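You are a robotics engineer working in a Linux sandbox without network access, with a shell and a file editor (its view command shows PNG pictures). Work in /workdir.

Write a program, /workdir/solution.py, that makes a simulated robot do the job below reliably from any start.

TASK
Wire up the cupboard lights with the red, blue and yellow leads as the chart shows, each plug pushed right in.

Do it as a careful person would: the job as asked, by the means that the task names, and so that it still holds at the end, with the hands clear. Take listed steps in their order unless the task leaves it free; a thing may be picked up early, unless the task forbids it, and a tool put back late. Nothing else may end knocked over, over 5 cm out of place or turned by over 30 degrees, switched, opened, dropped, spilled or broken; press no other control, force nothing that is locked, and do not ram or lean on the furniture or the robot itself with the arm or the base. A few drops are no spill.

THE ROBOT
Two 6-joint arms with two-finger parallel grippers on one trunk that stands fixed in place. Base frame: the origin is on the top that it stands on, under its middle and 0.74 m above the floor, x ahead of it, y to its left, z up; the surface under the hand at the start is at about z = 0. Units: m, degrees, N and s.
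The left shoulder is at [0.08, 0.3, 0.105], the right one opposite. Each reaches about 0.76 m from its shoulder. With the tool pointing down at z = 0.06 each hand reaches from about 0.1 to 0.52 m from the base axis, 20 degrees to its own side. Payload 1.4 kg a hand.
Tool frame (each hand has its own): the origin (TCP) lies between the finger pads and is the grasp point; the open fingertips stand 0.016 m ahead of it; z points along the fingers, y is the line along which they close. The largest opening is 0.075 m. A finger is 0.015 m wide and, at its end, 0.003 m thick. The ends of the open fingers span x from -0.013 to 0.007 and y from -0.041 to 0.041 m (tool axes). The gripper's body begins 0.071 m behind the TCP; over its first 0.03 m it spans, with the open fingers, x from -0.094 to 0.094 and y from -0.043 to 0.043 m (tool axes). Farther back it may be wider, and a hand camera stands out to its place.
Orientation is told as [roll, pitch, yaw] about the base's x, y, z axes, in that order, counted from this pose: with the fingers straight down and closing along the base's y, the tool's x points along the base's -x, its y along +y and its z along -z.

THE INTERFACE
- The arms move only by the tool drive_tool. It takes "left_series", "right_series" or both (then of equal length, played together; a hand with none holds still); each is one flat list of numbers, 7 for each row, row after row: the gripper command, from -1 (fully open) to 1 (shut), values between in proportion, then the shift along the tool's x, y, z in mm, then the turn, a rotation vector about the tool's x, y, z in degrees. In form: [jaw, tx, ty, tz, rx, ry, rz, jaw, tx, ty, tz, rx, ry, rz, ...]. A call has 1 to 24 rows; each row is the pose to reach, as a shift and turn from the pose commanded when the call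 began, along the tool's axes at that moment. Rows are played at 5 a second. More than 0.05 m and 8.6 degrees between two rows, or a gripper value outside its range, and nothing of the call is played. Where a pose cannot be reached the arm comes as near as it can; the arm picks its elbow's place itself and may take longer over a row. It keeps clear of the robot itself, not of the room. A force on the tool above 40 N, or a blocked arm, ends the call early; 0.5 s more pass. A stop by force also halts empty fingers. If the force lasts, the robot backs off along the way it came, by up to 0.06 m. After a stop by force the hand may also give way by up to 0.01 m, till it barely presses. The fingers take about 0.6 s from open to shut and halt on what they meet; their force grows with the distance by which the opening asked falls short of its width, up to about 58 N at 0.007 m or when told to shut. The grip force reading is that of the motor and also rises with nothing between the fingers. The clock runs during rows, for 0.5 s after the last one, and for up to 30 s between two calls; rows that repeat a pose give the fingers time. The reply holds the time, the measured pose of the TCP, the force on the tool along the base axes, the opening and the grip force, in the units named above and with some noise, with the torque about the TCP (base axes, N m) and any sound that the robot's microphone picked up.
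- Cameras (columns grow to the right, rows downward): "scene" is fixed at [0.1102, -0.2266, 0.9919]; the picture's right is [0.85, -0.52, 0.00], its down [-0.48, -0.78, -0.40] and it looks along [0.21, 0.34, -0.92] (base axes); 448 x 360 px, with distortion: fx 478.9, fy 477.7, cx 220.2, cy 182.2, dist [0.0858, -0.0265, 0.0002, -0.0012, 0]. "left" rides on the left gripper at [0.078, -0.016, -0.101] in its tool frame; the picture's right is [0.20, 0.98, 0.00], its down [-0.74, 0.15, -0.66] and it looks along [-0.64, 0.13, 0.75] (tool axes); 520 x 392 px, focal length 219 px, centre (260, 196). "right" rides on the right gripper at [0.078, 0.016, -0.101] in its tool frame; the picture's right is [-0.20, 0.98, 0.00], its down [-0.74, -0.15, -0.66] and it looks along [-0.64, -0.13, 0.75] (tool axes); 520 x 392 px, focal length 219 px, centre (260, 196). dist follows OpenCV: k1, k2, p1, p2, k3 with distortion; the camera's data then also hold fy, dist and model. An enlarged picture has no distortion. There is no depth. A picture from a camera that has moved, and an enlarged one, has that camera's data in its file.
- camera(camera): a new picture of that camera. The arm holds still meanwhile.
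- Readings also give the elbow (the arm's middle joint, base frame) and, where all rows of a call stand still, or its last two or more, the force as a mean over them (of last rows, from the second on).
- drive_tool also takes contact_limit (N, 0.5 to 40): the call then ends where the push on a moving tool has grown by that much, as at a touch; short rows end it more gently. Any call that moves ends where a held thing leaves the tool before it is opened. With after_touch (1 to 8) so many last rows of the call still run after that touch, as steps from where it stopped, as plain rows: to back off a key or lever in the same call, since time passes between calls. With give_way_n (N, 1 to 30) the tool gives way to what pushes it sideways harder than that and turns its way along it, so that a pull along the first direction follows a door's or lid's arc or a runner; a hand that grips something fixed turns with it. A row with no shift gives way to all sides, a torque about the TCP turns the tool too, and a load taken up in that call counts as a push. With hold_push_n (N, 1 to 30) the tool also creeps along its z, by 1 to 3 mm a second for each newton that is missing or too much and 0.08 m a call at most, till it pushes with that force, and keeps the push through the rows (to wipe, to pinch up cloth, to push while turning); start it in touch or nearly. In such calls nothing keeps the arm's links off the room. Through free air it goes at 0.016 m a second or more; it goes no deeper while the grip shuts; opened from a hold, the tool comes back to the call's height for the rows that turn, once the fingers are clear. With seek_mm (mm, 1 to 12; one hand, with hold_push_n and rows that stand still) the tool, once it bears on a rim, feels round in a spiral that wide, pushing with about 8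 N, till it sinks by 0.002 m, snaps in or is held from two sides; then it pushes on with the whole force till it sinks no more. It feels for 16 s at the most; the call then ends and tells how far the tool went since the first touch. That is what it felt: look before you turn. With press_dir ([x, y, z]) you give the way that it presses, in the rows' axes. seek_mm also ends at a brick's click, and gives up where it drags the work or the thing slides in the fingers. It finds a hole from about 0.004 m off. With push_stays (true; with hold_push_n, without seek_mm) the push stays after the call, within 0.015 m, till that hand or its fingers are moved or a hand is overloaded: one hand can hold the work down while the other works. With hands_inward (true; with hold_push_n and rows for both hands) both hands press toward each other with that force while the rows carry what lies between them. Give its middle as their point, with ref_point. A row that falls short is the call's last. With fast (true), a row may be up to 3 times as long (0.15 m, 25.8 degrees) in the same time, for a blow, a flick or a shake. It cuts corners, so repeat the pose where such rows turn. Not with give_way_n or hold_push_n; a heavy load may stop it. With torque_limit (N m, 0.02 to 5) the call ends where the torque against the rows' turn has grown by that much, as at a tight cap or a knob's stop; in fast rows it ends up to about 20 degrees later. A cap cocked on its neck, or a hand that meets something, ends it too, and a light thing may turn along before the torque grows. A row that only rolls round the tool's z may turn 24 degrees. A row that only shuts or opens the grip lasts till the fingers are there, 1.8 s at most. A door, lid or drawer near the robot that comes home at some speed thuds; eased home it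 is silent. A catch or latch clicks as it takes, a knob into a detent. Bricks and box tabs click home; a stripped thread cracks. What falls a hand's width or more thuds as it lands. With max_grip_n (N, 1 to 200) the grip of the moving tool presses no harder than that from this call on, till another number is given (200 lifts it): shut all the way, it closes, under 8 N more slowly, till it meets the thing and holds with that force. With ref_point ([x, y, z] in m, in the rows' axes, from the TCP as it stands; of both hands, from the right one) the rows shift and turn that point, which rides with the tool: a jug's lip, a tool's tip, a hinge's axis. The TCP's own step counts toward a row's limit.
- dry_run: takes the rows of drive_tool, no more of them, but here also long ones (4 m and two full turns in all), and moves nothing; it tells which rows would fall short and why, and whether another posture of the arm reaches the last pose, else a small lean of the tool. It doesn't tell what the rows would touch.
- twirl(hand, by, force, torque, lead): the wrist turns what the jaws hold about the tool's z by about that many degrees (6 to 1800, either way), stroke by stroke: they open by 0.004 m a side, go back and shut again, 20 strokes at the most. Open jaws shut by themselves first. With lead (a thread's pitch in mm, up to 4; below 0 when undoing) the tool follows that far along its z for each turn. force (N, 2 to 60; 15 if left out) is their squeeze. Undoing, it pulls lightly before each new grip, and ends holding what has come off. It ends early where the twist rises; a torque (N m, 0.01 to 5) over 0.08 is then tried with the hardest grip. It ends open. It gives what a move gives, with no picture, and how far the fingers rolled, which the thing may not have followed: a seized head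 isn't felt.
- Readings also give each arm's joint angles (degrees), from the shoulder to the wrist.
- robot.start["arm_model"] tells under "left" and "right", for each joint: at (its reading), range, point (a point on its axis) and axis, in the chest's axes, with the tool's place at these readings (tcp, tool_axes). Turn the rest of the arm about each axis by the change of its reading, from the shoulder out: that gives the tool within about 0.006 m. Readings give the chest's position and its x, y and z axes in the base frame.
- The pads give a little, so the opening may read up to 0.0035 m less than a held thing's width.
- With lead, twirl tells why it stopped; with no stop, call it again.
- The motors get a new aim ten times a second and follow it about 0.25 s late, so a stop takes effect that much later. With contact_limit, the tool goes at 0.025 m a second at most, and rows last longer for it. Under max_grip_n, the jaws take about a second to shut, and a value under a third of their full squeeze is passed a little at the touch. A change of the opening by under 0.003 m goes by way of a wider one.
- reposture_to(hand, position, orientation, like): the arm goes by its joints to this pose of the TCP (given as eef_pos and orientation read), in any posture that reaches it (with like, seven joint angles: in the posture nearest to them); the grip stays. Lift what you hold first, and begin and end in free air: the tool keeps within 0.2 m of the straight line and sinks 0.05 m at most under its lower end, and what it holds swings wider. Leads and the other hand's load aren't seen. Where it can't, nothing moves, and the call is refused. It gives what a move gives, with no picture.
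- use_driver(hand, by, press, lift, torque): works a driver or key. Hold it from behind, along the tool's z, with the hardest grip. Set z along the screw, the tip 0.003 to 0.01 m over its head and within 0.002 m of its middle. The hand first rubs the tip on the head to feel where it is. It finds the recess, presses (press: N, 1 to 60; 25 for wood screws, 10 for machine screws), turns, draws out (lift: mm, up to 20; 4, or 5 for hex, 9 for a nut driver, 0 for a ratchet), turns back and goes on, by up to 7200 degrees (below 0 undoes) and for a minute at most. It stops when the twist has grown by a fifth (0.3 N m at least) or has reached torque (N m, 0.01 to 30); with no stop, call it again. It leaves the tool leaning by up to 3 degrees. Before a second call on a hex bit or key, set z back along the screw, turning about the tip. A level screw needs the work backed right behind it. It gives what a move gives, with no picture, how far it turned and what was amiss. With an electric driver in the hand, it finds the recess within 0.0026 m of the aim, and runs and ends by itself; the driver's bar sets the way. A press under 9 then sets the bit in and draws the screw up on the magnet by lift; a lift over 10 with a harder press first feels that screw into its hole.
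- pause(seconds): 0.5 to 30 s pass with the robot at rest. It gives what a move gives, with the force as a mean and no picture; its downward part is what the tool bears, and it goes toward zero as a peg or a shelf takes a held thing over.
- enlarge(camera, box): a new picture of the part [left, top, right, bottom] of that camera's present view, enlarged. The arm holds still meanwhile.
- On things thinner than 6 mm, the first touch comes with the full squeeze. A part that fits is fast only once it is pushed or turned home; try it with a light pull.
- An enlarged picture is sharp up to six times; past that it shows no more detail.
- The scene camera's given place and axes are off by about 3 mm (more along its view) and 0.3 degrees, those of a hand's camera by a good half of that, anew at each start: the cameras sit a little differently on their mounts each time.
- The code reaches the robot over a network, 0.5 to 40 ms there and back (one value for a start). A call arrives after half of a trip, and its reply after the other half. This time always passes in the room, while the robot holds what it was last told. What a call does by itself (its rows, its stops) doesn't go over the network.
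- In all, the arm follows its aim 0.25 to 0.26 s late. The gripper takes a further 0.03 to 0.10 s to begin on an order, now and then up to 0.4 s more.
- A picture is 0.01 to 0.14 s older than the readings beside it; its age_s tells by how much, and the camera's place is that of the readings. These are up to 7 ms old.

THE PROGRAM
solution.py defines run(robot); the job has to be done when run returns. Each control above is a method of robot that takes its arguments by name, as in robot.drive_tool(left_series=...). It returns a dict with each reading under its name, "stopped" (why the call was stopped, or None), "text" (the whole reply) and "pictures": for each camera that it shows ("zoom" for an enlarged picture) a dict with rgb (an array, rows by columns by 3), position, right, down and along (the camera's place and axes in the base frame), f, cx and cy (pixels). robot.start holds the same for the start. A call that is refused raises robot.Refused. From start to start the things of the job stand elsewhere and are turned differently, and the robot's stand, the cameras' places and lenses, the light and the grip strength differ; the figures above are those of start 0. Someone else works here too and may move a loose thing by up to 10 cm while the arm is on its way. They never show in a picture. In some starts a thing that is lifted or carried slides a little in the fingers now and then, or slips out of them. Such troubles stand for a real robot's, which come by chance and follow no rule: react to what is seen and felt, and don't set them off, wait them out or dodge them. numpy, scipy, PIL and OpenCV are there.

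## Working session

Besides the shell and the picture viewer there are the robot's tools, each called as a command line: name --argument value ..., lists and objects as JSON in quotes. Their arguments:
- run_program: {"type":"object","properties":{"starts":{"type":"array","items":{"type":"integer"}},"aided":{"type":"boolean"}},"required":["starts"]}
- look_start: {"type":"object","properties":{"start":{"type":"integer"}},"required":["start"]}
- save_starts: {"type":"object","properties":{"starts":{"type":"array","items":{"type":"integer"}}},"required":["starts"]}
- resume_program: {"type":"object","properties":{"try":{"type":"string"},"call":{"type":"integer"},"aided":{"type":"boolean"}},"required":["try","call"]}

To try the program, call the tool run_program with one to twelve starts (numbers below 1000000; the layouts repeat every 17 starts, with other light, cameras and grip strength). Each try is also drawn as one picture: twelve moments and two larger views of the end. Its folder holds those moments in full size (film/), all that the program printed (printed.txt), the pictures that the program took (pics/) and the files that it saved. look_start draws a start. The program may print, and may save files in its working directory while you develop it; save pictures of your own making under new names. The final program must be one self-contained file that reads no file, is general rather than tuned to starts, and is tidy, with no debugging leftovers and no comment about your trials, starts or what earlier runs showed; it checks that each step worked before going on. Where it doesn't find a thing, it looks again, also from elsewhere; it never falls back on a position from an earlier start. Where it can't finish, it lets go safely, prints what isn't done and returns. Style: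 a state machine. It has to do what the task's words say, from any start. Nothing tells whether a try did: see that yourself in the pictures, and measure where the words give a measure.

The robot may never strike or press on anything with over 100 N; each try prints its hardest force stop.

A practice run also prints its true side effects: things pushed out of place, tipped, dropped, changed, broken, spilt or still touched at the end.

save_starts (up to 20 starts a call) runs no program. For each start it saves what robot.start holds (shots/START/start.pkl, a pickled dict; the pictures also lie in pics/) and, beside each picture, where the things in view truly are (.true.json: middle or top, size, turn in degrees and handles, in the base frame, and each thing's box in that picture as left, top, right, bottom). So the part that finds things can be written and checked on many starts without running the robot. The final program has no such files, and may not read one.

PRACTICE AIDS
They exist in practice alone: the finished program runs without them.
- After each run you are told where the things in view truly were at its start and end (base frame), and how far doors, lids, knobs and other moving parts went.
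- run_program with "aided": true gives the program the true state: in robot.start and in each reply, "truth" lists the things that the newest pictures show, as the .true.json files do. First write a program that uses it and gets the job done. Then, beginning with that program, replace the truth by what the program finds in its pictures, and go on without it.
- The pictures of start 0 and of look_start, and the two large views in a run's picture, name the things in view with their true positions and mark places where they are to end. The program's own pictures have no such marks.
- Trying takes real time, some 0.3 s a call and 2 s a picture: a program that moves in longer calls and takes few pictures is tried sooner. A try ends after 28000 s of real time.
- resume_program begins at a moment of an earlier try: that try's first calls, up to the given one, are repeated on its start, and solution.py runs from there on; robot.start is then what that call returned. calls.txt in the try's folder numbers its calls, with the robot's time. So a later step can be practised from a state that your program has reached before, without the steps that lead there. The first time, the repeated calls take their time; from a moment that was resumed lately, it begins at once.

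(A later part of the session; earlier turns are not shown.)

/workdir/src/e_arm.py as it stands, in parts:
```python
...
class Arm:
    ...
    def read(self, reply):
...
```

```bash
cd /workdir && cat src/e_arm.py src/f_plan.py
```

```text
# ---------------------------------------------------------------- the arms

JOINTS = [0, 1, 3, 4, 5, 6]
LAG = np.array([0.27, 0.9, 0.8, 0.55, 0.47, 0.47]) * DEG  # how far a joint usually trails its command
OFFSET_DOUBT = np.array([1.0, 1.0, 1.2, 2.0, 2.0, 2.0]) * DEG  # of the joints' readings: what stays ...
SLACK_DOUBT = np.array([0.3, 0.15, 0.2, 0.45, 0.45, 0.45]) * DEG  # ... and what changes as they move
STIFFNESS = np.array([80.0, 80.0, 80.0, 14.0, 10.0, 10.0])  # N m per radian
WIDEST = 75 * MM
FULL_GRIP, LEAD_GRIP = 200, 20  # N


class Hindered(Exception):
    """A move ended before its goal."""


class Chain:
    """An arm's kinematics in the robot's base frame."""

    def __init__(self, model, chest):
        self.zero = np.array(model["at"])[JOINTS] * DEG
        self.limits = np.array(model["range"])[JOINTS] * DEG
        self.points = np.array(model["point"])[JOINTS] + chest
        self.axes = np.array(model["axis"])[JOINTS]
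        self.axes /= norm(self.axes)[:, None]
        self.tool = Pose(np.add(model["tcp"], chest), Rotation.from_matrix(np.array(model["tool_axes"]).T).as_matrix())

    def links(self, joints):
        link = Pose(np.zeros(3))
        for point, axis, angle in zip(self.points, self.axes, joints - self.zero):
            R = turn(axis * angle)
            link = link @ Pose(point - R @ point, R)
            yield link

    def pose(self, joints):
        return list(self.links(joints))[-1] @ self.tool

    def slopes(self, joints, place):
        """How a pose at this place, which rides with the tool, steps as each joint turns."""
        links = list(self.links(joints))
        points = np.array([link @ point for link, point in zip(links, self.points)])
        axes = np.array([link.R @ axis for link, axis in zip(links, self.axes)])
        return np.vstack([np.cross(axes, place - points).T, axes.T])

    def solve(self, goal, joints):
        for _ in range(40):
            pose = self.pose(joints)
            slopes = self.slopes(joints, pose.p)
            change = np.linalg.solve(slopes.T @ slopes + 1e-6 * np.eye(6), slopes.T @ pose.step_to(goal))
            joints = joints + change / max(1, abs(change).max() / (15 * DEG))
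            if abs(change).max() < 1e-5:
                break
        return joints

    def within(self, joints, margin):
        """The nearest joint angles that keep this far from the joints' ends."""
        return np.clip(joints, self.limits[:, 0] + margin, self.limits[:, 1] - margin)


class Calibration:
    """A Kalman filter for the base's pose in the board's frame and the errors of the joint readings."""

    def __init__(self, base):
        self.reset(base)

    def reset(self, base):
        self.base = base
        self.errors = np.zeros(24)  # for each hand: six offsets, then six slacks
        doubt = np.r_[25 * MM, 25 * MM, 1 * MM, 0.2 * DEG, 0.2 * DEG, 4 * DEG, np.tile(np.r_[OFFSET_DOUBT, SLACK_DOUBT], 2)]
        self.doubt = np.diag(doubt ** 2)

    def joint_errors(self, side):
        return self.errors.reshape(2, 2, 6)[side].sum(axis=0)

    def loosen(self, side, travel):
        kept = 0.9 * np.exp(-abs(travel) / (3 * DEG))
        scale, slack = np.ones(30), slice(12 + 12 * side, 18 + 12 * side)
        scale[slack] = kept
        self.errors *= scale[6:]
        self.doubt *= np.outer(scale, scale)
        self.doubt[slack, slack] += np.diag((1 - kept ** 2) * SLACK_DOUBT ** 2)

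    def camera(self, arm):
        """The pose of an arm's camera, and how it steps with the filter's state."""
        joints = arm.joints + self.joint_errors(arm.side)
        camera = arm.chain.pose(joints) @ arm.mount
        pose = self.base @ camera
        slopes = np.zeros((6, 30))
        slopes[:, :6] = np.eye(6)
        slopes[:3, 3:6] = -skew(pose.p)
        by_joint = np.kron(np.eye(2), self.base.R) @ arm.chain.slopes(joints, camera.p)
        slopes[:, 6 + 12 * arm.side:18 + 12 * arm.side] = np.tile(by_joint, 2)
        return pose, slopes

    def learn(self, arm, seen, information, gradient):
        """Takes in a sighting, which put the arm's camera at the pose seen."""
        base, errors, change = self.base, self.errors, np.zeros(30)
        for _ in range(3):
            pose, slopes = self.camera(arm)
            gain = self.doubt @ slopes.T @ np.linalg.inv(np.eye(6) + information @ slopes @ self.doubt @ slopes.T)
            change = gain @ (gradient - information @ (seen.step_to(pose) - slopes @ change))
            self.base, self.errors = Pose(change[:3], turn(change[3:6])) @ base, errors + change[6:]
        doubt = self.doubt - gain @ information @ slopes @ self.doubt
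        self.doubt = (doubt + doubt.T) / 2


class Arm:
    """One arm with its gripper and camera. Its goals and poses are in the board's frame."""

    def __init__(self, robot, hand, calibration):
        self.robot, self.hand, self.side, self.calibration = robot, hand, HANDS.index(hand), calibration
        self.chain = Chain(robot.start["arm_model"][hand], robot.start["chest position"])
        self.joints = self.chain.zero
        self.read(robot.start)
        self.outward = 1 - 2 * self.side  # along y, to the arm's own side
        self.aim = self.joints  # the joint angles last commanded
        self.lags = LAG
        self.opening = WIDEST
        self.picture = robot.start["pictures"][hand]
        self.mount = self.chain.pose(self.joints).inverse() @ camera_pose(self.picture)

    def read(self, reply):
        roll, pitch, yaw = np.array(reply[self.hand + "_orientation"]) * DEG
        tool = Pose(reply[self.hand + "_eef_pos"], pointing(yaw, pitch, roll))
        joints = self.chain.solve(tool, np.array(reply[self.hand + "_joint angles"])[JOINTS] * DEG)
        self.calibration.loosen(self.side, joints - self.joints)
        self.joints, self.reply = joints, reply
        self.gap = reply[self.hand + "_finger_gap"]
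        self.force = self.calibration.base.R @ reply[self.hand + "_contact_force"]

    @property
    def pose(self):
        return self.calibration.base @ self.chain.pose(self.joints + self.calibration.joint_errors(self.side))

    def readings_at(self, goal):
        """What the joints will read with the tool at the goal."""
        errors = self.calibration.joint_errors(self.side)
        return self.chain.solve(self.calibration.base.inverse() @ goal, self.joints + errors) - errors

    def series(self, aims):
        """The rows that take the tool from its present command through these joint angles."""
        origin, rows = self.chain.pose(self.aim).inverse(), []
        for aim in aims:
            row = origin @ self.chain.pose(aim)
            rows += [1 - 2 * self.opening / WIDEST, *row.p / MM, *turn_vector(row.R) / DEG]
        return {self.hand + "_series": [float(n) for n in rows]}

    def reaches(self, *goals):
        """Whether the tool gets to the goals in easy postures, with room to spare towards the robot's body."""
        aims = []
        for goal in goals:
            aims.append(self.readings_at(goal.shifted(-X * 8 * MM)))
            if (np.any(self.chain.within(aims[-1], 4 * DEG) != aims[-1]) or aims[-1][2] < 28 * DEG
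                    or goal.p[1] * self.outward < -70 * MM):
                return False
        return "fall short" not in self.robot.dry_run(**self.series(aims))["text"]

    def drive(self, aims, **options):
        """Commands these joint angles in turn."""
        for first in range(0, len(aims), 24):
            self.read(self.robot.drive_tool(**self.series(aims[first:first + 24]), **options))
            if "out of reach" in self.reply["text"] or self.reply["stopped"]:
                self.aim = self.joints
                raise Hindered
            self.aim = aims[first:first + 24][-1]

    def lag(self, sense):
        """How far the command must lead joints that last fell (-1), rose (1) or stand still (0)."""
        return np.where(sense, sense * self.lags, self.aim - self.joints)

    def learn_lag(self, sense):
        """After a move in free air, joints that trail too far or too little tell of their friction and load."""
        excess = abs(sense) * np.clip(self.aim - self.joints - sense * self.lags, -1.5 * DEG, 1.5 * DEG)
        self.aim = self.aim - 0.5 * excess
        self.lags = np.clip(self.lags + 0.2 * sense * excess, 0.5 * LAG, 1.8 * LAG)

    def move(self, *goals, stride=25 * MM, rest=4):
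        """Goes through the goals on straight lines."""
        aims, pose, joints, sense = [], self.pose, self.joints, np.zeros(6)
        for goal in goals:
            step = pose.step_to(goal)
            count = int(max(norm(step[:3]) / stride, norm(step[3:]) / (5 * DEG))) + 1
            for share in np.arange(1, count + 1) / count:
                ahead = self.readings_at(pose.stepped(step * share))
                sense = np.where(abs(ahead - joints) < 0.06 * DEG, sense, np.sign(ahead - joints))
                joints = ahead
                aims.append(joints + self.lag(sense))
            pose, last_leg = goal, joints - self.readings_at(pose)
        self.drive(self.playable(aims + aims[-1:] * rest))
        if pose.p[2] > 25 * MM:
            self.learn_lag(sense * (sense * last_leg > 0.3 * DEG))

    def travel(self, *goals):
        """A move that ends in free air, where the command can't be far from the readings."""
        self.move(*goals, stride=40 * MM, rest=3)
        self.aim = self.joints + np.clip(self.aim - self.joints, -2 * LAG, 2 * LAG)

    def playable(self, aims):
        """The aims, kept off the joints' ends, with more put between those that are too far apart for one row."""
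        aims, rows = [self.chain.within(aim, 1.5 * DEG) for aim in aims], []
        for start, end in zip([self.aim] + aims, aims):
            step = self.chain.pose(start).step_to(self.chain.pose(end))
            count = int(max(norm(step[:3]) / (45 * MM), norm(step[3:]) / (8 * DEG))) + 1
            rows += [start + (end - start) * k / count for k in range(1, count + 1)]
        return rows

    def nudge(self, point, place, free):
        """Brings a point of the tool to a place nearby with the first three joints, sparing the slack wrist."""
        slopes = self.chain.slopes(self.joints, self.chain.pose(self.joints) @ point)[:3, :3]
        travel = np.r_[np.linalg.solve(slopes, (place - self.pose @ point) @ self.calibration.base.R), np.zeros(3)]
        sense = np.sign(travel) * (abs(travel) > 0.06 * DEG)
        needed, lag = self.lag(sense), self.aim - self.joints
        lag = np.where(sense * (needed - lag) < 0.3 * DEG, lag, needed)
        self.drive(self.playable([self.joints + lag + travel * share for share in (0.3, 0.65, 1, 1, 1)]))
        self.learn_lag(sense * (abs(travel) > 0.15 * DEG) * free)

    def ease(self, aim, rest=2):
        """Shifts the command gently to joint angles nearby."""
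        self.drive(self.playable([self.aim + (aim - self.aim) * share for share in (0.3, 0.65, 1)] + [aim] * rest))

    def load(self, point, force):
        """How far the command must lead the joints for a point of the tool to push with a force."""
        slopes = self.chain.slopes(self.joints, self.chain.pose(self.joints) @ point)[:3]
        return force @ self.calibration.base.R @ slopes / STIFFNESS

    def grip(self, opening, force=FULL_GRIP):
        self.opening = opening
        self.drive([self.aim] * 3, max_grip_n=force)

    def view(self, picture):
        """The picture as a view, its pose set right by the board's marks where they show."""
        pose, slopes = self.calibration.camera(self)
        view, doubt = View(picture, pose), slopes @ self.calibration.doubt @ slopes.T
        sighting = sight_board(view, doubt, 5 if np.trace(doubt[:3, :3]) > (6 * MM) ** 2 else 2)
        if sighting:
            self.calibration.learn(self, view.pose, *sighting)
            view.pose = self.calibration.camera(self)[0]
        return view

    def look(self):
        return self.view(self.robot.camera(camera=self.hand)["pictures"][self.hand])

    def zoom(self, place, width):
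        """An enlarged view round a place, so many pixels of the whole picture wide."""
        whole = View(self.picture, self.calibration.camera(self)[0])
        half = whole.size * width / whole.size[0] / 2
        middle = np.clip(whole.project(place), half, whole.size - half)
        box = [int(round(n)) for n in (*middle - half, *middle + half)]
        return self.view(self.robot.enlarge(camera=self.hand, box=box)["pictures"]["zoom"])


# ---------------------------------------------------------------- what to do next

FINGERTIP = np.array([-3.5, 0, 16]) * MM  # the fingers' leading corner, in the tool's frame
LEAN = -15 * DEG  # the pitch of a grasp that keeps the gripper off the board while a plug goes in
UPRIGHT = 8 * DEG  # that of a grasp close to the robot's body
LEADS = {colour: sorted(sockets, key=SOCKETS.get) for colour, *sockets in CHART}  # sockets from right to left
SWEEP = {"red": (30, 30, 300), "blue": (130, 30, 140)}  # the room a lead needs right of, left of and before its sockets, mm
WORST_SPOT = 0.8
APART = 32 * MM  # between two plugs, for the fingers to take either


def lead_of(socket):
    return next(colour for colour, sockets in LEADS.items() if socket in sockets)


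def other_end(socket):
    return next(name for name in LEADS[lead_of(socket)] if name != socket)


@dataclass
class Errand:
    """One end of a lead, how it is taken, and where it goes: into its socket, or else to a spot."""

    colour: str
    socket: str
    arm: Arm
    plug: Pose = None
    pitch: float = LEAN
    opening: float = 24 * MM
    pinch: Pose = None  # where the lead is taken if its plug can't be
    tail: np.ndarray = None  # the lead, from its plug to a little beyond the pinch
    spot: Pose = None
    held: Pose = None  # the plug in the tool's frame, while it is in the fingers
    snapped: bool = False

    def laid_at(self, spot):
        """The tool's pose as it leaves the end at a spot."""
        if self.pinch is None:
            return grasp(spot, self.pitch)
        pinch = spot @ self.plug.inverse() @ self.pinch
        return fingers_at(pinch.p + 3 * MM * Z, pinch.heading)


def fingers_at(place, yaw, pitch=0.0):
    R = pointing(yaw, pitch)
    return Pose(place - R @ FINGERTIP, R)


def grasp(plug, pitch=LEAN):
    below = 1.5 * MM if pitch < 0 else 4 * MM
    return fingers_at(plug @ (-17 * MM * X) - below * Z, plug.heading, pitch)


def clearance(tool, opening, obstacles):
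    """The least gap between the obstacles and the gripper, the room between its fingers included."""
    x, y, z = (tool.inverse() @ obstacles[:, :3]).T / MM
    up, half = 16 - z, opening / MM / 2
    thickness = np.maximum(3 + 0.18 * up, 0.47 * up - 3.4)
    fingers = np.max([0.8 * (-3.5 - x) - 0.6 * up, x - 7 - 0.2 * up, abs(y) - half - thickness, -up - 2, up - 87], axis=0)
    body = np.max([abs(x) - 94, abs(y) - max(43, half + 27), 87 - up], axis=0)
    return (np.minimum(fingers, body) * MM - obstacles[:, 3]).min(initial=1)


def gap(some, others):
    """The least gap between two sets of balls."""
    return (norm(some[:, None, :3] - others[:, :3]) - some[:, 3:] - others[:, 3]).min(initial=1)


class Planner:
    """Chooses the next errand for the bench as it lies."""

    def __init__(self, arms, bench, tries):
        self.arms, self.bench, self.tries, self.hard = arms, bench, tries, bench.hard()
        self.brush = 3 * MM * tries["stuck"]  # how far the fingers may push loose things aside
        self.waiting = [colour for colour, sockets in LEADS.items() if not set(sockets) <= set(bench.seated)]
        self.loose = {}  # socket: the end that belongs in it, for the leads whose loose ends were all found
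        for colour in self.waiting:
            sockets, ends = [name for name in LEADS[colour] if name not in bench.seated], bench.ends(colour)
            self.loose.update(zip(sockets, ends) if len(ends) == len(sockets) else ())

    def open_ends(self, colour):
        return [(socket, end) for socket, end in self.loose.items() if socket in LEADS[colour]]

    def before(self, colour):
        """The leads that are still to be plugged in before this one."""
        return self.waiting[:self.waiting.index(colour)]

    def arms_for(self, socket):
        """The arm that serves a socket, then the other."""
        return self.arms if SOCKETS[socket] > 0 else self.arms[::-1]

    def next_errand(self):
        """Clears the way for the next lead, then plugs in one of its ends or brings that end within reach."""
        sockets = sorted((socket for socket, _ in self.open_ends(self.waiting[0])), key=self.urgency, reverse=True)
        for socket, past in chain(self.snaring(), self.in_the_way()) if sockets else []:
            if self.tries[socket, "shift"] < 5 and (errand := self.shift(socket, past)):
                return errand
        for socket in sockets:
            if errand := self.by_plug(socket, self.arms_for(socket)[:1], [LEAN]):
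                return errand
            if self.tries[socket, "shift"] < 10 and (errand := self.shift(socket)):
                return errand
        return None

    def snaring(self):
        """Ends that must be lifted back over a later lead's plug, with that plug's place: else the leads would hook."""
        order = sorted(self.loose, key=SOCKETS.get)
        for right, left in zip(order, order[1:]):
            later, earlier, place, y = lead_of(right), lead_of(left), self.loose[right].place, self.loose[left].place[1]
            if earlier in self.before(later) and y < place[1] + 45 * MM and self.covered(place, later):
                astray = y < socket_place(right)[1] - 20 * MM and not self.bench.snares(later, earlier)
                if self.bench.snares(earlier, later) or astray and later != self.waiting[-1]:
                    yield left, place

    def in_the_way(self):
        """Ends that must give way to an earlier lead, the last lead's first. Of a short lead, the far end goes first."""
        for colour in self.waiting[:0:-1]:
            ends = self.open_ends(colour)
            near = [end.place for _, end in ends if self.covered(end.place, colour)]
            for socket, end in ends:
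                lagging = end.place[1] > self.home(socket) + 15 * MM and any(norm(end.place - place) < 0.14 for place in near)
                if lagging or self.covered(end.place, colour):
                    yield socket, None

    def zone(self, colour):
        """The right, left and rear edge of the room that a lead needs, its own loose plugs included."""
        right, left = (socket_place(name)[1] for name in LEADS[colour])
        plugs = [end.place[1] - APART for _, end in self.open_ends(colour)]
        return min([right - SWEEP[colour][0] * MM, *plugs]), left + SWEEP[colour][1] * MM, -SWEEP[colour][2] * MM

    def covered(self, place, colour, margin=0.0):
        """Whether a plug that lies here is in the way of an earlier lead, or will be under its loop."""
        return any(right - margin < place[1] < left + margin and place[0] > rear - margin
                   for right, left, rear in map(self.zone, self.before(colour)))

    def home(self, socket):
        """The y at which an end is best laid: before its socket, unless an earlier lead beside it needs that room."""
        colour = lead_of(socket)
        edge = socket_place(LEADS[colour][1])[1]
        room = [self.zone(lead)[0] - 14 * MM - edge for lead in self.before(colour) if socket_place(LEADS[lead][0])[1] > edge]
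        return socket_place(socket)[1] + min([0, *room])

    def urgency(self, socket):
        """First the socket with no other plug lying before it, then the one beside a plug that is in."""
        home = socket_place(socket)
        lane = balls(home * (0, 1, 0) - np.outer(np.arange(0, 90, 10) * MM, X), 0)
        beside = min((norm(home - socket_place(name)) for name in self.bench.seated), default=0)
        return min(gap(lane, self.bench.loose_plugs(self.loose[socket].plug)), 10 * MM), -beside

    def room(self, tool, opening, hard, plugs, leads):
        """How much room the gripper has to spare as it comes down to a pose."""
        way = min(clearance(tool.shifted(Z * height * MM), opening, hard) for height in (0, 40, 90))
        loose = min(clearance(tool, opening, plugs) - 2 * MM, clearance(tool, opening, leads) - 0.5 * MM)
        return min(way - 4 * MM, loose + self.brush)

    def by_plug(self, socket, arms, pitches):
        colour, end = lead_of(socket), self.loose[socket]
        if end.plug is None or self.tries[socket, "grasp"] >= 3:
            return None
        own = end.plug @ np.outer(np.arange(10, -45, -5) * MM, X)
        obstacles = self.hard, self.bench.loose_plugs(end.plug), self.bench.leads(colour, own)
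        for arm, pitch in product(arms, pitches):
            tool = grasp(end.plug, pitch)
            opening = next((o for o in np.array([32, 28, 24, 21]) * MM if self.room(tool, o, *obstacles) > 0), None)
            if opening and arm.reaches(tool.shifted(Z * 90 * MM), tool):
                return Errand(colour, socket, arm, end.plug, pitch, opening)
        return None

    def by_lead(self, socket):
        """Errands that pinch the lead, beginning with those nearest to its plug."""
        colour, end = lead_of(socket), self.loose[socket]
        if end.strand is None:
            return
        onward = end.strand[0] - end.strand[6]
        plug = end.plug or lying(end.strand[0] + 1.5 * onward, np.arctan2(onward[1], onward[0]))
        nearest = (39 + 12 * (self.tries[socket, "pinch"] % 3)) * MM
        for k in range(3, min(70, len(end.strand) - 4)):
            if norm(end.strand[k] - plug.p) < nearest:
                continue
            tangent = end.strand[k - 3] - end.strand[k + 3]
            leads = self.bench.leads(colour, end.strand[max(k - 10, 0):k + 11])
            for swing in np.array([0, -15, 15, 180]) * DEG:
                pinch = Pose(end.strand[k] * (1, 1, 0), turn(Z * (np.arctan2(tangent[1], tangent[0]) + swing)))
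                tool = fingers_at(pinch.p, pinch.heading)
                if abs(pinch.heading) < 100 * DEG and self.room(tool, 18 * MM, self.hard, self.bench.loose_plugs(end.plug), leads) > 0:
                    if arm := next((arm for arm in self.arms_for(socket) if arm.reaches(tool.shifted(Z * 90 * MM), tool)), None):
                        yield Errand(colour, socket, arm, plug, 0.0, 18 * MM, pinch, end.strand[:k + 9])
                        nearest = norm(pinch.p - plug.p) + 9 * MM
                        break

    def shift(self, socket, past=None):
        """An errand that takes an end to a better spot on the bench."""
        direct = self.by_plug(socket, self.arms_for(socket), [LEAN, UPRIGHT])
        for errands in ([direct] if direct else [], islice(self.by_lead(socket), 4)):
            best, least = None, WORST_SPOT
            for errand in errands:
                errand.spot, least = self.free_spot(errand, self.loose[socket], past, least)
                best = errand if errand.spot else best
            if best and norm(best.spot @ (TIP, BOOT) - best.plug @ (TIP, BOOT)).max() > 8 * MM:
                return best
        return None

    def free_spot(self, errand, end, past=None, least=WORST_SPOT):
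        """The cheapest spot where the errand's plug will be easy to take in its turn, and its cost.

        Costs count like distances. With past, the spot must lie to the left of that place.
        """
        colour, home = errand.colour, self.home(errand.socket)
        partner = other_end(errand.socket)
        lane, fixed = self.home(partner), partner in self.bench.seated
        others = [other.place for other in self.bench.ends(colour) if norm(other.place - end.place) > 15 * MM]
        anchor = max(others, key=lambda other: norm(other - end.place), default=socket_place(partner) + MIDDLE)
        plugs = self.bench.loose_plugs(end.plug)
        leads = self.bench.leads(colour, end.place[None], 70 * MM)
        tail = norm(errand.pinch.p - errand.plug.p) if errand.pinch else 0
        spots = []
        for x, y, heading in product(np.arange(-45, -190, -8) * MM, np.arange(-252, 253, 6) * MM, np.arange(-2, 3) * 0.4):
            apart = (y - anchor[1]) * np.sign(home - lane)
            stretch = np.hypot(x - anchor[0], apart) - abs(home - lane) - 50 * MM
            cost = np.hypot((x + 60 * MM) / 2, y - home) + 0.3 * np.hypot(x - end.place[0], y - end.place[1]) + 0.04 * abs(heading)
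            cost += 5 * max(60 * MM - apart, 0) + (10 if fixed else 0.3) * max(stretch, 0)
            cost += 3 * max(30 * MM - abs(y - lane), 0) * (x > -0.12)
            cost += 0.25 * self.covered((x, y), colour, 10 * MM)
            if past is None or (y > past[1] + APART and x > past[0] - 40 * MM):
                spots.append((cost, (x, y), heading))
        server, best = self.arms_for(errand.socket)[0], None
        for cost, middle, heading in sorted(spots):
            if cost > least:
                break
            spot = lying(middle, heading)
            spare = min(self.room(grasp(spot), 24 * MM, self.hard, plugs, leads), gap(plug_balls(spot), np.vstack([plugs, leads])))
            cost += 8 * max(4 * MM + 0.12 * tail - spare, 0) + 20 * max(-spare, 0)
            cost += self.dragging(errand, spot) if errand.pinch else 0
            last = errand.laid_at(spot)
            if (cost < least - 4 * MM and clearance(last, errand.opening, self.hard) > 4 * MM
                    and errand.arm.reaches(last) and server.reaches(grasp(spot))):
                best, least = spot, cost
        return best, least

    def dragging(self, errand, spot):
        """The further cost of taking an end to a spot by its lead."""
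        plug, pinch, partner = errand.plug, errand.pinch.p, other_end(errand.socket)
        carried = spot @ plug.inverse()
        cost = 0.15 * self.bench.crossed(errand.colour, errand.tail[:-6])  # the fingers would be in another's loop
        if norm(pinch - plug.p) > 65 * MM:  # a long tail follows the fingers' way, not their turn
            cost += (norm(pinch - plug.p) + norm((carried @ pinch - pinch - spot.p + plug.p)[:2])) / 2
        if partner in self.bench.seated:  # the lead must stay slack
            needed = len(errand.tail) * LINK + norm(carried @ errand.tail[-1] - socket_place(partner) - BOOT) + norm(BOOT)
            cost += 10 * max(needed + 10 * MM - LEAD_LENGTHS[errand.colour], 0)
        return cost
```

```bash
cd /workdir && cat src/g_job.py; cat dev/logger.py; cat dev/ov.sh
```

```text
# ---------------------------------------------------------------- the job

BOARD_AHEAD = Pose([-0.38, -0.06, 0])  # the search for the board begins at arm's length ahead of the base
LOOKOUTS = (  # for the left hand, mirrored for the right: x, y, z in mm, then yaw and pitch in degrees
    (-110, 160, 160, 0, -8),
    (-190, 130, 150, -10, 0),
    (-80, 240, 160, 0, -10),
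)
PARKING = (-90, 245, 160, 0, -10)
CARRYING_HEIGHT = 50 * MM
SURVEYS, MISHAPS = 50, 25  # at the most


class State(Enum):
    FIND_BOARD = auto()
    SURVEY = auto()
    PLAN = auto()
    TAKE_LEAD = auto()
    LAY_LEAD = auto()
    TAKE_PLUG = auto()
    LAY_PLUG = auto()
    CARRY = auto()
    AIM = auto()
    PUSH = auto()
    LET_GO = auto()
    TAKE_IN_SOCKET = auto()
    INSPECT = auto()
    RECOVER = auto()
    FINISH = auto()
    DONE = auto()


def station(arm, x, y, z, yaw, pitch):
    return Pose(np.array([x, y * arm.outward, z]) * MM, pointing(yaw * arm.outward * DEG, pitch * DEG))


class Job:
    """The state machine: each state is a method that returns the next state."""

    def __init__(self, robot):
        self.robot = robot
        self.calibration = Calibration(BOARD_AHEAD)
        self.arms = [Arm(robot, hand, self.calibration) for hand in HANDS]
        self.sighted = set()  # the arms whose cameras have had a good view of the board
        self.seated = {}  # socket: colour
        self.tries = Counter()
        self.planner = self.errand = None

    def run(self):
        state = State.FIND_BOARD
        while state is not State.DONE:
            self.tries[state] += 1
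            try:
                state = getattr(self, state.name.lower())()
            except (Hindered, self.robot.Refused):
                state = State.RECOVER if self.tries[State.RECOVER] < MISHAPS else State.FINISH

    @property
    def colour(self):
        """The first lead that isn't plugged in at both ends."""
        return next((colour for colour, sockets in LEADS.items() if not set(sockets) <= set(self.seated)), None)

    # ---- looking

    def find_board(self):
        pictures = [arm.picture for arm in self.arms]
        for lookout in LOOKOUTS:
            for shift in product((0, 70 * MM, -70 * MM), repeat=2):
                self.calibration.reset(BOARD_AHEAD.shifted([*shift, 0]))
                if max([arm.view(picture).marks for arm, picture in zip(self.arms, pictures)]) >= 7:
                    return State.SURVEY
            self.calibration.reset(BOARD_AHEAD)
            for arm in self.arms:
                arm.travel(station(arm, *lookout))
            pictures = [self.robot.camera(camera=hand)["pictures"][hand] for hand in HANDS]
        print("The board was not found.")
        return State.FINISH

    def survey(self):
        """Looks at the bench from one lookout after another, till all loose plugs are found."""
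        if self.colour is None:
            return State.INSPECT
        if self.tries[State.SURVEY] > SURVEYS:
            return State.FINISH
        self.errand, views, stuck = None, [], self.tries["stuck"]
        for lookout in np.add(LOOKOUTS, (-10 * stuck, 5 * stuck, -8 * stuck, 0, 0)):
            for arm in self.arms:
                arm.opening = WIDEST
                with suppress(Hindered):
                    arm.travel(station(arm, *lookout))
                view = arm.look()
                if view.marks >= 6:
                    self.sighted.add(arm)
                views += [view] if arm in self.sighted else []
            self.planner = Planner(self.arms, Bench(views, self.seated), self.tries)
            if len(self.sighted) == 2 and self.planner.bench.certain + len(self.seated) == 2 * len(LEADS) and not stuck:
                break
        return State.PLAN

    def plan(self):
        self.errand = self.planner.next_errand() if len(self.sighted) == 2 else None
        if self.errand is None:
            self.tries["stuck"] += 1
            for socket in LEADS[self.colour]:
                self.tries[socket, "grasp"] = 0
            return State.SURVEY if self.tries["stuck"] < 4 else State.FINISH
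        self.tries["stuck"] = 0
        self.make_way(self.errand.arm)
        self.errand.arm.opening = self.errand.opening
        return State.TAKE_LEAD if self.errand.pinch else State.TAKE_PLUG

    def make_way(self, arm):
        """Parks the other arm, and brings this one to where it can turn freely."""
        for each, place in ((self.arms[1 - arm.side], PARKING), (arm, LOOKOUTS[0])):
            if norm(each.pose.p - station(each, *place).p) > 15 * MM:
                each.travel(station(each, *place))

    # ---- shifting an end by its lead

    def take_lead(self):
        errand, arm = self.errand, self.errand.arm
        self.tries[errand.socket, "pinch"] += 1
        pinch = errand.pinch
        arm.travel(fingers_at(pinch.p + Z * 90 * MM, pinch.heading))
        for height in (40 * MM, 12 * MM):
            arm.move(fingers_at(pinch.p + Z * height, pinch.heading))
            pinch = follow_lead(arm.look(), errand.colour, pinch)
            if pinch is None:
                return State.RECOVER
        arm.move(fingers_at(pinch.p - Z * 2 * MM, pinch.heading), stride=3 * MM)
        arm.grip(0, LEAD_GRIP)
        return State.LAY_LEAD if arm.gap < 9 * MM else State.RECOVER

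    def lay_lead(self):
        """Lifts the lead just enough to take the weight off its plug, and draws it to the spot."""
        errand, arm = self.errand, self.errand.arm
        self.count_shift()
        last = errand.laid_at(errand.spot)
        lift = Z * np.clip(0.4 * norm(errand.pinch.p - errand.plug.p), 22 * MM, 50 * MM)
        arm.move(arm.pose.shifted(lift), last.shifted(lift), last, stride=10 * MM, rest=1)
        self.open_and_rise(14 * MM)
        return State.SURVEY

    def count_shift(self):
        self.tries[self.errand.socket, "shift"] += 1
        self.tries[self.errand.socket, "grasp"] = 0

    # ---- handling a plug

    def take_plug(self):
        errand, arm = self.errand, self.errand.arm
        self.tries[errand.socket, "grasp"] += 1
        plug = errand.plug
        arm.travel(grasp(plug, errand.pitch).shifted(Z * 90 * MM))
        for height in np.array([42, 14, 0, 10, 0]) * MM:
            arm.move(grasp(plug, errand.pitch).shifted(Z * height), stride=25 * MM if height else 4 * MM)
            plug = follow_plug(arm.look(), errand.colour, plug) or (plug if height < 12 * MM else None)
            if plug is None:
                return State.RECOVER
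            miss = (grasp(plug, errand.pitch) @ FINGERTIP - arm.pose @ FINGERTIP) @ plug.R
            if np.all(abs(miss) < np.array([2.3, 3.5, 2.5]) * MM):
                break
        if not self.close_on(plug):
            return State.RECOVER
        return State.LAY_PLUG if errand.spot else State.CARRY

    def close_on(self, plug):
        """Grips a plug. Returns whether its body is squarely between the fingers."""
        errand, arm = self.errand, self.errand.arm
        errand.held = arm.pose.inverse() @ plug
        arm.grip(0)
        if abs(arm.gap - 12 * MM) < 1.8 * MM and self.measure_hold(GRIPPED)[0] > 0.35:
            return True
        errand.held = None
        return False

    def measure_hold(self, freedom):
        """Finds the plug in the fingers. Returns how well it fits and how it has stepped."""
        errand, arm = self.errand, self.errand.arm
        view = arm.zoom(arm.pose @ errand.held @ MIDDLE, 110)
        expected = arm.pose @ errand.held
        plug, share = locate_plug(view, errand.colour, expected, freedom, 6 * MM, -arm.outward)
        errand.held = arm.pose.inverse() @ plug
        return share, expected.step_to(plug)

    def hold_is_good(self):
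        """Whether the plug, wherever it may have slid in the fingers, is still held well enough to be pushed in."""
        share, step = self.measure_hold(CARRIED)
        if share < 0.6 or norm(step[:3]) > MM or norm(step[3:]) > 3 * DEG:
            share, _ = self.measure_hold(SLID)
        tool, best = self.errand.held.inverse(), grasp(Pose(np.zeros(3)))
        slide, tilt = tool @ FINGERTIP - best @ FINGERTIP, tool.step_to(best)[3:]
        return share > 0.5 and np.all(abs(slide[::2]) < 5 * MM) and norm(tilt) < 10 * DEG

    def lay_plug(self):
        errand, arm = self.errand, self.errand.arm
        last, here = errand.laid_at(errand.spot), arm.pose
        lifted = last.shifted(Z * (CARRYING_HEIGHT - PLUG_WIDTH / 2))
        arm.move(Pose([*here.p[:2], lifted.p[2]], here.R), lifted, last.shifted(Z * 14 * MM), stride=18 * MM)
        arm.look()
        arm.move(last.shifted(Z * 0.5 * MM))
        self.count_shift()
        self.open_and_rise(24 * MM)
        return State.SURVEY

    def open_and_rise(self, opening, height=90 * MM):
        arm, self.errand.held = self.errand.arm, None
        arm.grip(opening)
        arm.travel(arm.pose.shifted(Z * 25 * MM), arm.pose.shifted(Z * (height - arm.pose.p[2] + 16 * MM)))

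    def tip_at(self, depth, rise=0.0):
        """The tool's pose with the held plug in line with its socket and the pin's tip at this depth."""
        return Pose(socket_place(self.errand.socket) + X * depth + Z * rise - TIP) @ self.errand.held.inverse()

    def carry(self):
        """Brings the plug before its socket, high enough to pass over the leads that are plugged in."""
        errand, arm = self.errand, self.errand.arm
        plug, home = arm.pose @ errand.held, socket_place(errand.socket)
        height = CARRYING_HEIGHT if abs(plug.p[1] - home[1]) > 60 * MM else home[2] + 3 * MM
        drawn_back = Pose([min(plug.p[0], -40 * MM), plug.p[1], height], plug.R) @ errand.held.inverse()
        ready = self.tip_at(-32 * MM, height - home[2])
        arm.move(arm.pose.shifted(Z * (height - plug.p[2])), drawn_back, ready, self.tip_at(-22 * MM, MM), stride=14 * MM)
        self.tries[errand.socket, "aim"] = 0
        return State.AIM

    def tip_miss(self):
        """Where the held plug's tip is, from the mouth of its socket."""
        return self.errand.arm.pose @ self.errand.held @ TIP - socket_place(self.errand.socket)

    def aim(self):
        """Leads the pin into the mouth of its socket, with a look after each step."""
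        errand, arm = self.errand, self.errand.arm
        self.tries[errand.socket, "aim"] += 1
        if self.tries[errand.socket, "aim"] > 6:
            return State.RECOVER
        arm.look()
        arm.move(self.tip_at(-14 * MM))
        arm.look()
        for depth in np.array([-8, -4, -1, 1.5]) * MM:
            if depth in (-8 * MM, -1 * MM) and not self.hold_is_good():
                return State.RECOVER
            arm.nudge(errand.held @ TIP, socket_place(errand.socket) + X * depth, free=depth < 0)
            arm.look()
        return State.PUSH if norm(self.tip_miss()[1:]) < 1.2 * MM else self.back_off()

    def back_off(self):
        self.errand.arm.ease(self.errand.arm.joints)
        self.errand.arm.move(self.tip_at(-22 * MM), stride=8 * MM)
        return State.AIM

    def push(self):
        """Pushes along the pin ever harder, keeping the plug straight, till it snaps in."""
        errand, arm = self.errand, self.errand.arm
        tip, axes = errand.held @ TIP, self.tip_at(0).R
        trim, errand.snapped = arm.aim - arm.joints, False
        for count, force in enumerate((2, 5, 8, 11, 14, 19, 24)):
            straight = arm.readings_at(Pose(arm.pose @ tip - axes @ tip, axes))
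            trim = trim + (0.6 * (straight - arm.joints) if count else 0)
            centring = -self.tip_miss() * (0, 1, 1) * 0.3 / MM
            with suppress(Hindered):
                arm.ease(straight + trim + arm.load(tip, X * force + centring), rest=3)
            errand.snapped, stopped = "snap" in arm.reply.get("heard", ""), arm.reply["stopped"]
            arm.look()
            if errand.snapped or (self.tip_miss()[0] > PIN_LENGTH - MM and force >= 14):
                return State.LET_GO
            if stopped or norm(self.tip_miss()[1:]) > 2.5 * MM:
                break
        return State.LET_GO if self.tip_miss()[0] > PIN_LENGTH / 2 else self.back_off()

    def let_go(self):
        errand, arm = self.errand, self.errand.arm
        arm.ease(arm.joints)
        errand.held = None
        arm.grip(24 * MM)
        arm.move(arm.pose.shifted(Z * 40 * MM - X * 8 * MM))
        return self.check_socket() or self.go_on()

    def go_on(self):
        self.open_and_rise(24 * MM, 110 * MM)
        return State.SURVEY

    def check_socket(self):
        """Looks at the plug in the errand's socket. Returns None if it is right in, else the state that mends it."""
        errand, arm = self.errand, self.errand.arm
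        home = Pose(socket_place(errand.socket))
        self.seated.pop(errand.socket, None)
        mended = self.tries[errand.socket, "again"]
        for shift in ((0, 0, 0), (-15, 0, 15), (5, -10 * arm.outward, 15)):
            if any(shift):
                arm.move(grasp(home).shifted((Z * 40 + shift) * MM))
            arm.look()
            plug, share = locate_plug(arm.zoom(home @ MIDDLE, 110), errand.colour, home, SOCKETED, 8 * MM)
            if share > 0.55 and plug.p[0] > -(0.7 + 0.3 * min(mended, 2)) * MM:
                self.seated[errand.socket] = errand.colour
                return None
            if share > 0.55 and any(shift) and mended < 4:
                errand.plug = plug
                return State.TAKE_IN_SOCKET
        if errand.snapped and 0.3 < share <= 0.55:
            self.seated[errand.socket] = errand.colour
            return None
        return self.go_on()

    def take_in_socket(self):
        """Takes hold of a plug that stands out of its socket."""
        errand, arm = self.errand, self.errand.arm
        self.tries[errand.socket, "again"] += 1
        for height in (14 * MM, 0):
            arm.move(grasp(errand.plug).shifted(Z * height - X * 2 * MM))
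            arm.look()
        self.tries[errand.socket, "aim"] = 0
        return State.PUSH if self.close_on(errand.plug) else State.RECOVER

    # ---- ending

    def inspect(self):
        """Checks that no plug has been drawn out since it went in."""
        for socket in sorted(self.seated, key=SOCKETS.get):
            arm, above = self.planner.arms_for(socket)[0], grasp(Pose(socket_place(socket))).shifted(Z * 45 * MM - X * 8 * MM)
            if self.errand.arm is not arm:
                self.open_and_rise(24 * MM, 110 * MM)
                self.make_way(arm)
            self.errand = Errand(lead_of(socket), socket, arm, snapped=True)
            arm.opening = 24 * MM
            arm.travel(above)
            if mending := self.check_socket():
                return mending
        return State.FINISH

    def recover(self):
        """After a mishap: puts down a plug that is still held, or else lets go where the hand is."""
        errand = self.errand
        if errand is None:
            return State.SURVEY if self.sighted else State.FIND_BOARD
        arm, held, errand.held = errand.arm, errand.held, None
        if held and arm.gap > 3 * MM:
            arm.ease(arm.joints)
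            if arm.pose.p[2] > 30 * MM and (arm.pose @ held).p[0] > -30 * MM:
                arm.move(arm.pose.shifted(-X * 30 * MM))
            errand.spot = errand.spot or self.planner.free_spot(errand, End(errand.plug @ MIDDLE, errand.plug, None))[0]
            if errand.spot:
                return State.LAY_PLUG
        with suppress(Hindered):
            self.open_and_rise(errand.opening, max(90 * MM, arm.pose.p[2]))
        return State.SURVEY if arm.pose.p[2] > 70 * MM else State.RECOVER

    def finish(self):
        for arm in self.arms:
            try:
                arm.grip(max(arm.opening, 24 * MM))
                arm.travel(Pose([*arm.pose.p[:2], max(arm.pose.p[2], 120 * MM)], arm.pose.R), station(arm, *PARKING))
            except (Hindered, self.robot.Refused):
                print(f"The {arm.hand} arm could not be parked.")
        missing = [f"{colour} lead in {socket}" for colour, sockets in LEADS.items() for socket in sockets if socket not in self.seated]
        print("Not done: " + ", ".join(missing) if missing else "All six plugs are pushed right in.")
        return State.DONE


def run(robot):
    Job(robot).run()


import pickle as _pickle, traceback as _tb
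np.set_printoptions(precision=1, suppress=True, linewidth=220)
LOG, NOTES, TRACE = [], [], []
def _t(*a): TRACE.append(' '.join(str(x) for x in (len(LOG) - 1, *a)))
def _pp(p): return '%s h%.0f' % (p.p / MM, p.heading / DEG) if p is not None else None
class _Logged:
    def __init__(s, robot):
        s._r = robot; s.start = robot.start; s.Refused = robot.Refused; LOG.append(('start', {}, robot.start))
    def __getattr__(s, name):
        f = getattr(s._r, name)
        def call(**k):
            try: o = f(**k)
            except s.Refused as e: _t('REFUSED', name, e); LOG.append((name, k, dict(refused=str(e)))); raise
            LOG.append((name, k, dict(o, pictures={n: {a: b for a, b in p.items() if a != 'rgb'} for n, p in o.get('pictures', {}).items()})))
            if name == 'dry_run' and 'short' in o['text']: _t('    dry', o['text'][:130])
            return o
        return call
def _wrap(owner, name, after):
    f = getattr(owner, name) if owner else globals()[name]
    def g(*a, **k):
        try: r = f(*a, **k)
        except Hindered: after('HINDERED', *a); raise
        after(r, *a); return r
    setattr(owner, name, g) if owner else globals().__setitem__(name, g)
def _tool(a):
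    p = a.pose; return '%s %s %s' % (a.hand[0], (p @ FINGERTIP) / MM, Rotation.from_matrix(p.R @ np.diag([-1., 1, -1])).as_euler('xyz', degrees=True))
JOB = []
def _tip(a):
    e = JOB[0].errand if JOB else None
    if e and e.held and e.arm is a and not e.spot:
        p = a.pose @ e.held; return 'tip %s %s' % ((p @ TIP - socket_place(e.socket)) / MM, turn_vector(p.R) / DEG)
    return ''
def _drove(r, a, *_):
    _t('    drive', _tool(a), 'F', a.force, 'lag', (a.aim - a.joints) / DEG, 'gap %.1f' % (a.gap / MM), a.reply.get('heard', ''), a.reply['stopped'] or '', 'SHORT ' + a.reply['text'][:200] if 'out of reach' in a.reply['text'] else '')
def _viewed(v, a, *_):
    NOTES.append(dict(call=len(LOG) - 1, hand=a.hand, pose=(v.pose.p, v.pose.R), base=(a.calibration.base.p, a.calibration.base.R)))
    _t('    view', v.marks, _tool(a), _tip(a))
def _located(r, v, c, exp, *_):
    NOTES[-1].update(plug=(r[0].p, r[0].R), colour=c); s = exp.step_to(r[0])
    _t('    locate', _pp(r[0]), 'share %.2f' % r[1], 'step', s[:3] / MM, s[3:] / DEG)
def _followed(r, v, c, p):
    if r: NOTES[-1].update(plug=(r.p, r.R), colour=c)
    _t('    follow', _pp(r))
def _planned(e, P):
    B = P.bench; NOTES.append(dict(call=len(LOG) - 1, seated=dict(B.seated), errand=e and dict(spot=e.spot and (e.spot.p, e.spot.R), src=(e.pinch or e.plug).p)))
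    _t('    plugs', {k: [_pp(p) for p in v] for k, v in B.plugs.items()})
    _t('  ERRAND', e and '%s %s %s plug %s open %.0f pitch %.0f pinch %s tail %.0f spot %s' % (e.colour, e.socket, e.arm.hand, _pp(e.plug), e.opening / MM, e.pitch / DEG, _pp(e.pinch), norm(e.pinch.p - e.plug.p) / MM if e.pinch else 0, _pp(e.spot)))
_wrap(Arm, 'drive', _drove); _wrap(Arm, 'view', _viewed); _wrap(None, 'locate_plug', _located)
_wrap(None, 'follow_plug', _followed); _wrap(None, 'follow_lead', lambda r, *a: _t('    lead', _pp(r))); _wrap(Planner, 'next_errand', _planned)
_wrap(Job, '__init__', lambda r, j, *a: JOB.append(j))
for _s in State:
    if _s is not State.DONE: _wrap(Job, _s.name.lower(), lambda r, j, n=_s.name: _t('STATE', n, '->', getattr(r, 'name', r)))
_run = run
def run(robot):
    try: _run(_Logged(robot))
    except Exception: print(_tb.format_exc())
    finally:
        _pickle.dump(LOG, open('log.pkl', 'wb')); _pickle.dump(NOTES, open('notes.pkl', 'wb')); open('trace.txt', 'w').write('\n'.join(TRACE) + '\n')
#!/bin/sh
# overview of runs
for r in "$@"; do echo "== $r"; grep -E "ERRAND|RECOVER|HINDER|REFUSED|SHORT|stopped|-> AIM|SOCKET" $r/trace.txt | grep -v -E "CARRY -> AIM|STATE RECOVER -> SURVEY" | sed -e 's/  */ /g' -e 's/\.[0-9]* / /g' -e 's/ *6\.[0-9]*\]/]/g' -e 's/pinch None tail 0 //' -e 's/spot None//' -e 's/pitch -15 //' -e 's/F \[.*gap/gap/' -e 's/; the commanded.*//' | cut -c1-170; done
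```

```bash
cd /workdir && cp -r src /tmp/src_020 && cat src/[a-y]_*.py > /tmp/final.py && awk 'length>120{print FILENAME":"FNR": "length}' src/*.py | wc -l; awk 'length>120{print FILENAME":"FNR": "$0}' src/*.py; python3 -m pyflakes /tmp/final.py 2>&1 | head; python3 - <<'E'
import ast,collections,re
s=open('/tmp/final.py').read()
t=ast.parse(s)
defs=set()
for n in ast.walk(t):
    if isinstance(n,(ast.FunctionDef,ast.ClassDef)): defs.add(n.name)
    if isinstance(n,ast.Name) and isinstance(n.ctx,ast.Store): defs.add(n.id)
    if isinstance(n,ast.Attribute) and isinstance(n.ctx,ast.Store): defs.add(n.attr)
    if isinstance(n,ast.arg): defs.add(n.arg)
    if isinstance(n,ast.alias): defs.add((n.asname or n.name).split('.')[0])
for d in sorted(defs):
    c=len(re.findall(r'\b'+re.escape(d)+r'\b',s))
    if c<2: print('once',d)
# unused locals / args
for fn in ast.walk(t):
    if isinstance(fn,ast.FunctionDef):
        st={n.id for n in ast.walk(fn) if isinstance(n,ast.Name) and isinstance(n.ctx,ast.Store)}|{a.arg for a in fn.args.args}
        ld={n.id for n in ast.walk(fn) if isinstance(n,ast.Name) and isinstance(n.ctx,ast.Load)}
        u=st-ld-{'_','self'}
        if u: print(fn.name,u)
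E
```

```text
21
src/c_plug.py:123:         slopes = view.f * normals @ view.pose.R[:, :2].T - np.outer(((outline - view.centre) * normals).sum(axis=1), view.pose.R[:, 2])
src/c_plug.py:129:         plug = plug.stepped(np.linalg.solve(information, slopes.T @ (weights * misses) - prior @ expected.step_to(plug)))
src/c_plug.py:167:         if not (5 * MM < radii[k] < 13 * MM and on_bench(place)) or any(norm(place - other) < 16 * MM for other in tried):
src/c_plug.py:170:         score, guess = search_plug(view, colour, [lying(place, heading) for heading in np.arange(0, 360, 15) * DEG], 7 * MM)
src/d_bench.py:123:         ends = [End(plug @ MIDDLE, plug, max(self.ways(colour, plug), key=len, default=None)) for plug in self.plugs[colour]]
src/d_bench.py:164:     rating, found = rate_lying(view, colour, lying(view.hit(view.project(guess @ MIDDLE), PLUG_WIDTH / 2), guess.heading))
src/e_arm.py:70:         doubt = np.r_[25 * MM, 25 * MM, 1 * MM, 0.2 * DEG, 0.2 * DEG, 4 * DEG, np.tile(np.r_[OFFSET_DOUBT, SLACK_DOUBT], 2)]
src/f_plan.py:9: SWEEP = {"red": (30, 30, 300), "blue": (130, 30, 140)}  # the room a lead needs right of, left of and before its sockets, mm
src/f_plan.py:61:     fingers = np.max([0.8 * (-3.5 - x) - 0.6 * up, x - 7 - 0.2 * up, abs(y) - half - thickness, -up - 2, up - 87], axis=0)
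src/f_plan.py:118:         """Ends that must give way to an earlier lead, the last lead's first. Of a short lead, the far end goes first."""
src/f_plan.py:123:                 lagging = end.place[1] > self.home(socket) + 15 * MM and any(norm(end.place - place) < 0.14 for place in near)
src/f_plan.py:142:         room = [self.zone(lead)[0] - 14 * MM - edge for lead in self.before(colour) if socket_place(LEADS[lead][0])[1] > edge]
src/f_plan.py:187:                 if abs(pinch.heading) < 100 * DEG and self.room(tool, 18 * MM, self.hard, self.bench.loose_plugs(end.plug), leads) > 0:
src/f_plan.py:188:                     if arm := next((arm for arm in self.arms_for(socket) if arm.reaches(tool.shifted(Z * 90 * MM), tool)), None):
src/f_plan.py:219:         for x, y, heading in product(np.arange(-45, -190, -8) * MM, np.arange(-252, 253, 6) * MM, np.arange(-2, 3) * 0.4):
src/f_plan.py:222:             cost = np.hypot((x + 60 * MM) / 2, y - home) + 0.3 * np.hypot(x - end.place[0], y - end.place[1]) + 0.04 * abs(heading)
src/f_plan.py:233:             spare = min(self.room(grasp(spot), 24 * MM, self.hard, plugs, leads), gap(plug_balls(spot), np.vstack([plugs, leads])))
src/f_plan.py:250:             needed = len(errand.tail) * LINK + norm(carried @ errand.tail[-1] - socket_place(partner) - BOOT) + norm(BOOT)
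src/g_job.py:224:         arm.move(arm.pose.shifted(Z * (height - plug.p[2])), drawn_back, ready, self.tip_at(-22 * MM, MM), stride=14 * MM)
src/g_job.py:321:             arm, above = self.planner.arms_for(socket)[0], grasp(Pose(socket_place(socket))).shifted(Z * 45 * MM - X * 8 * MM)
src/g_job.py:356:         missing = [f"{colour} lead in {socket}" for colour, sockets in LEADS.items() for socket in sockets if socket not in self.seated]
python3.13: No module named pyflakes
once __matmul__
once carry
once find_board
once finish
once inspect
once lay_lead
once lay_plug
once let_go
once plan
once recover
once survey
once take_in_socket
once take_lead
once take_plug
once wrap
```

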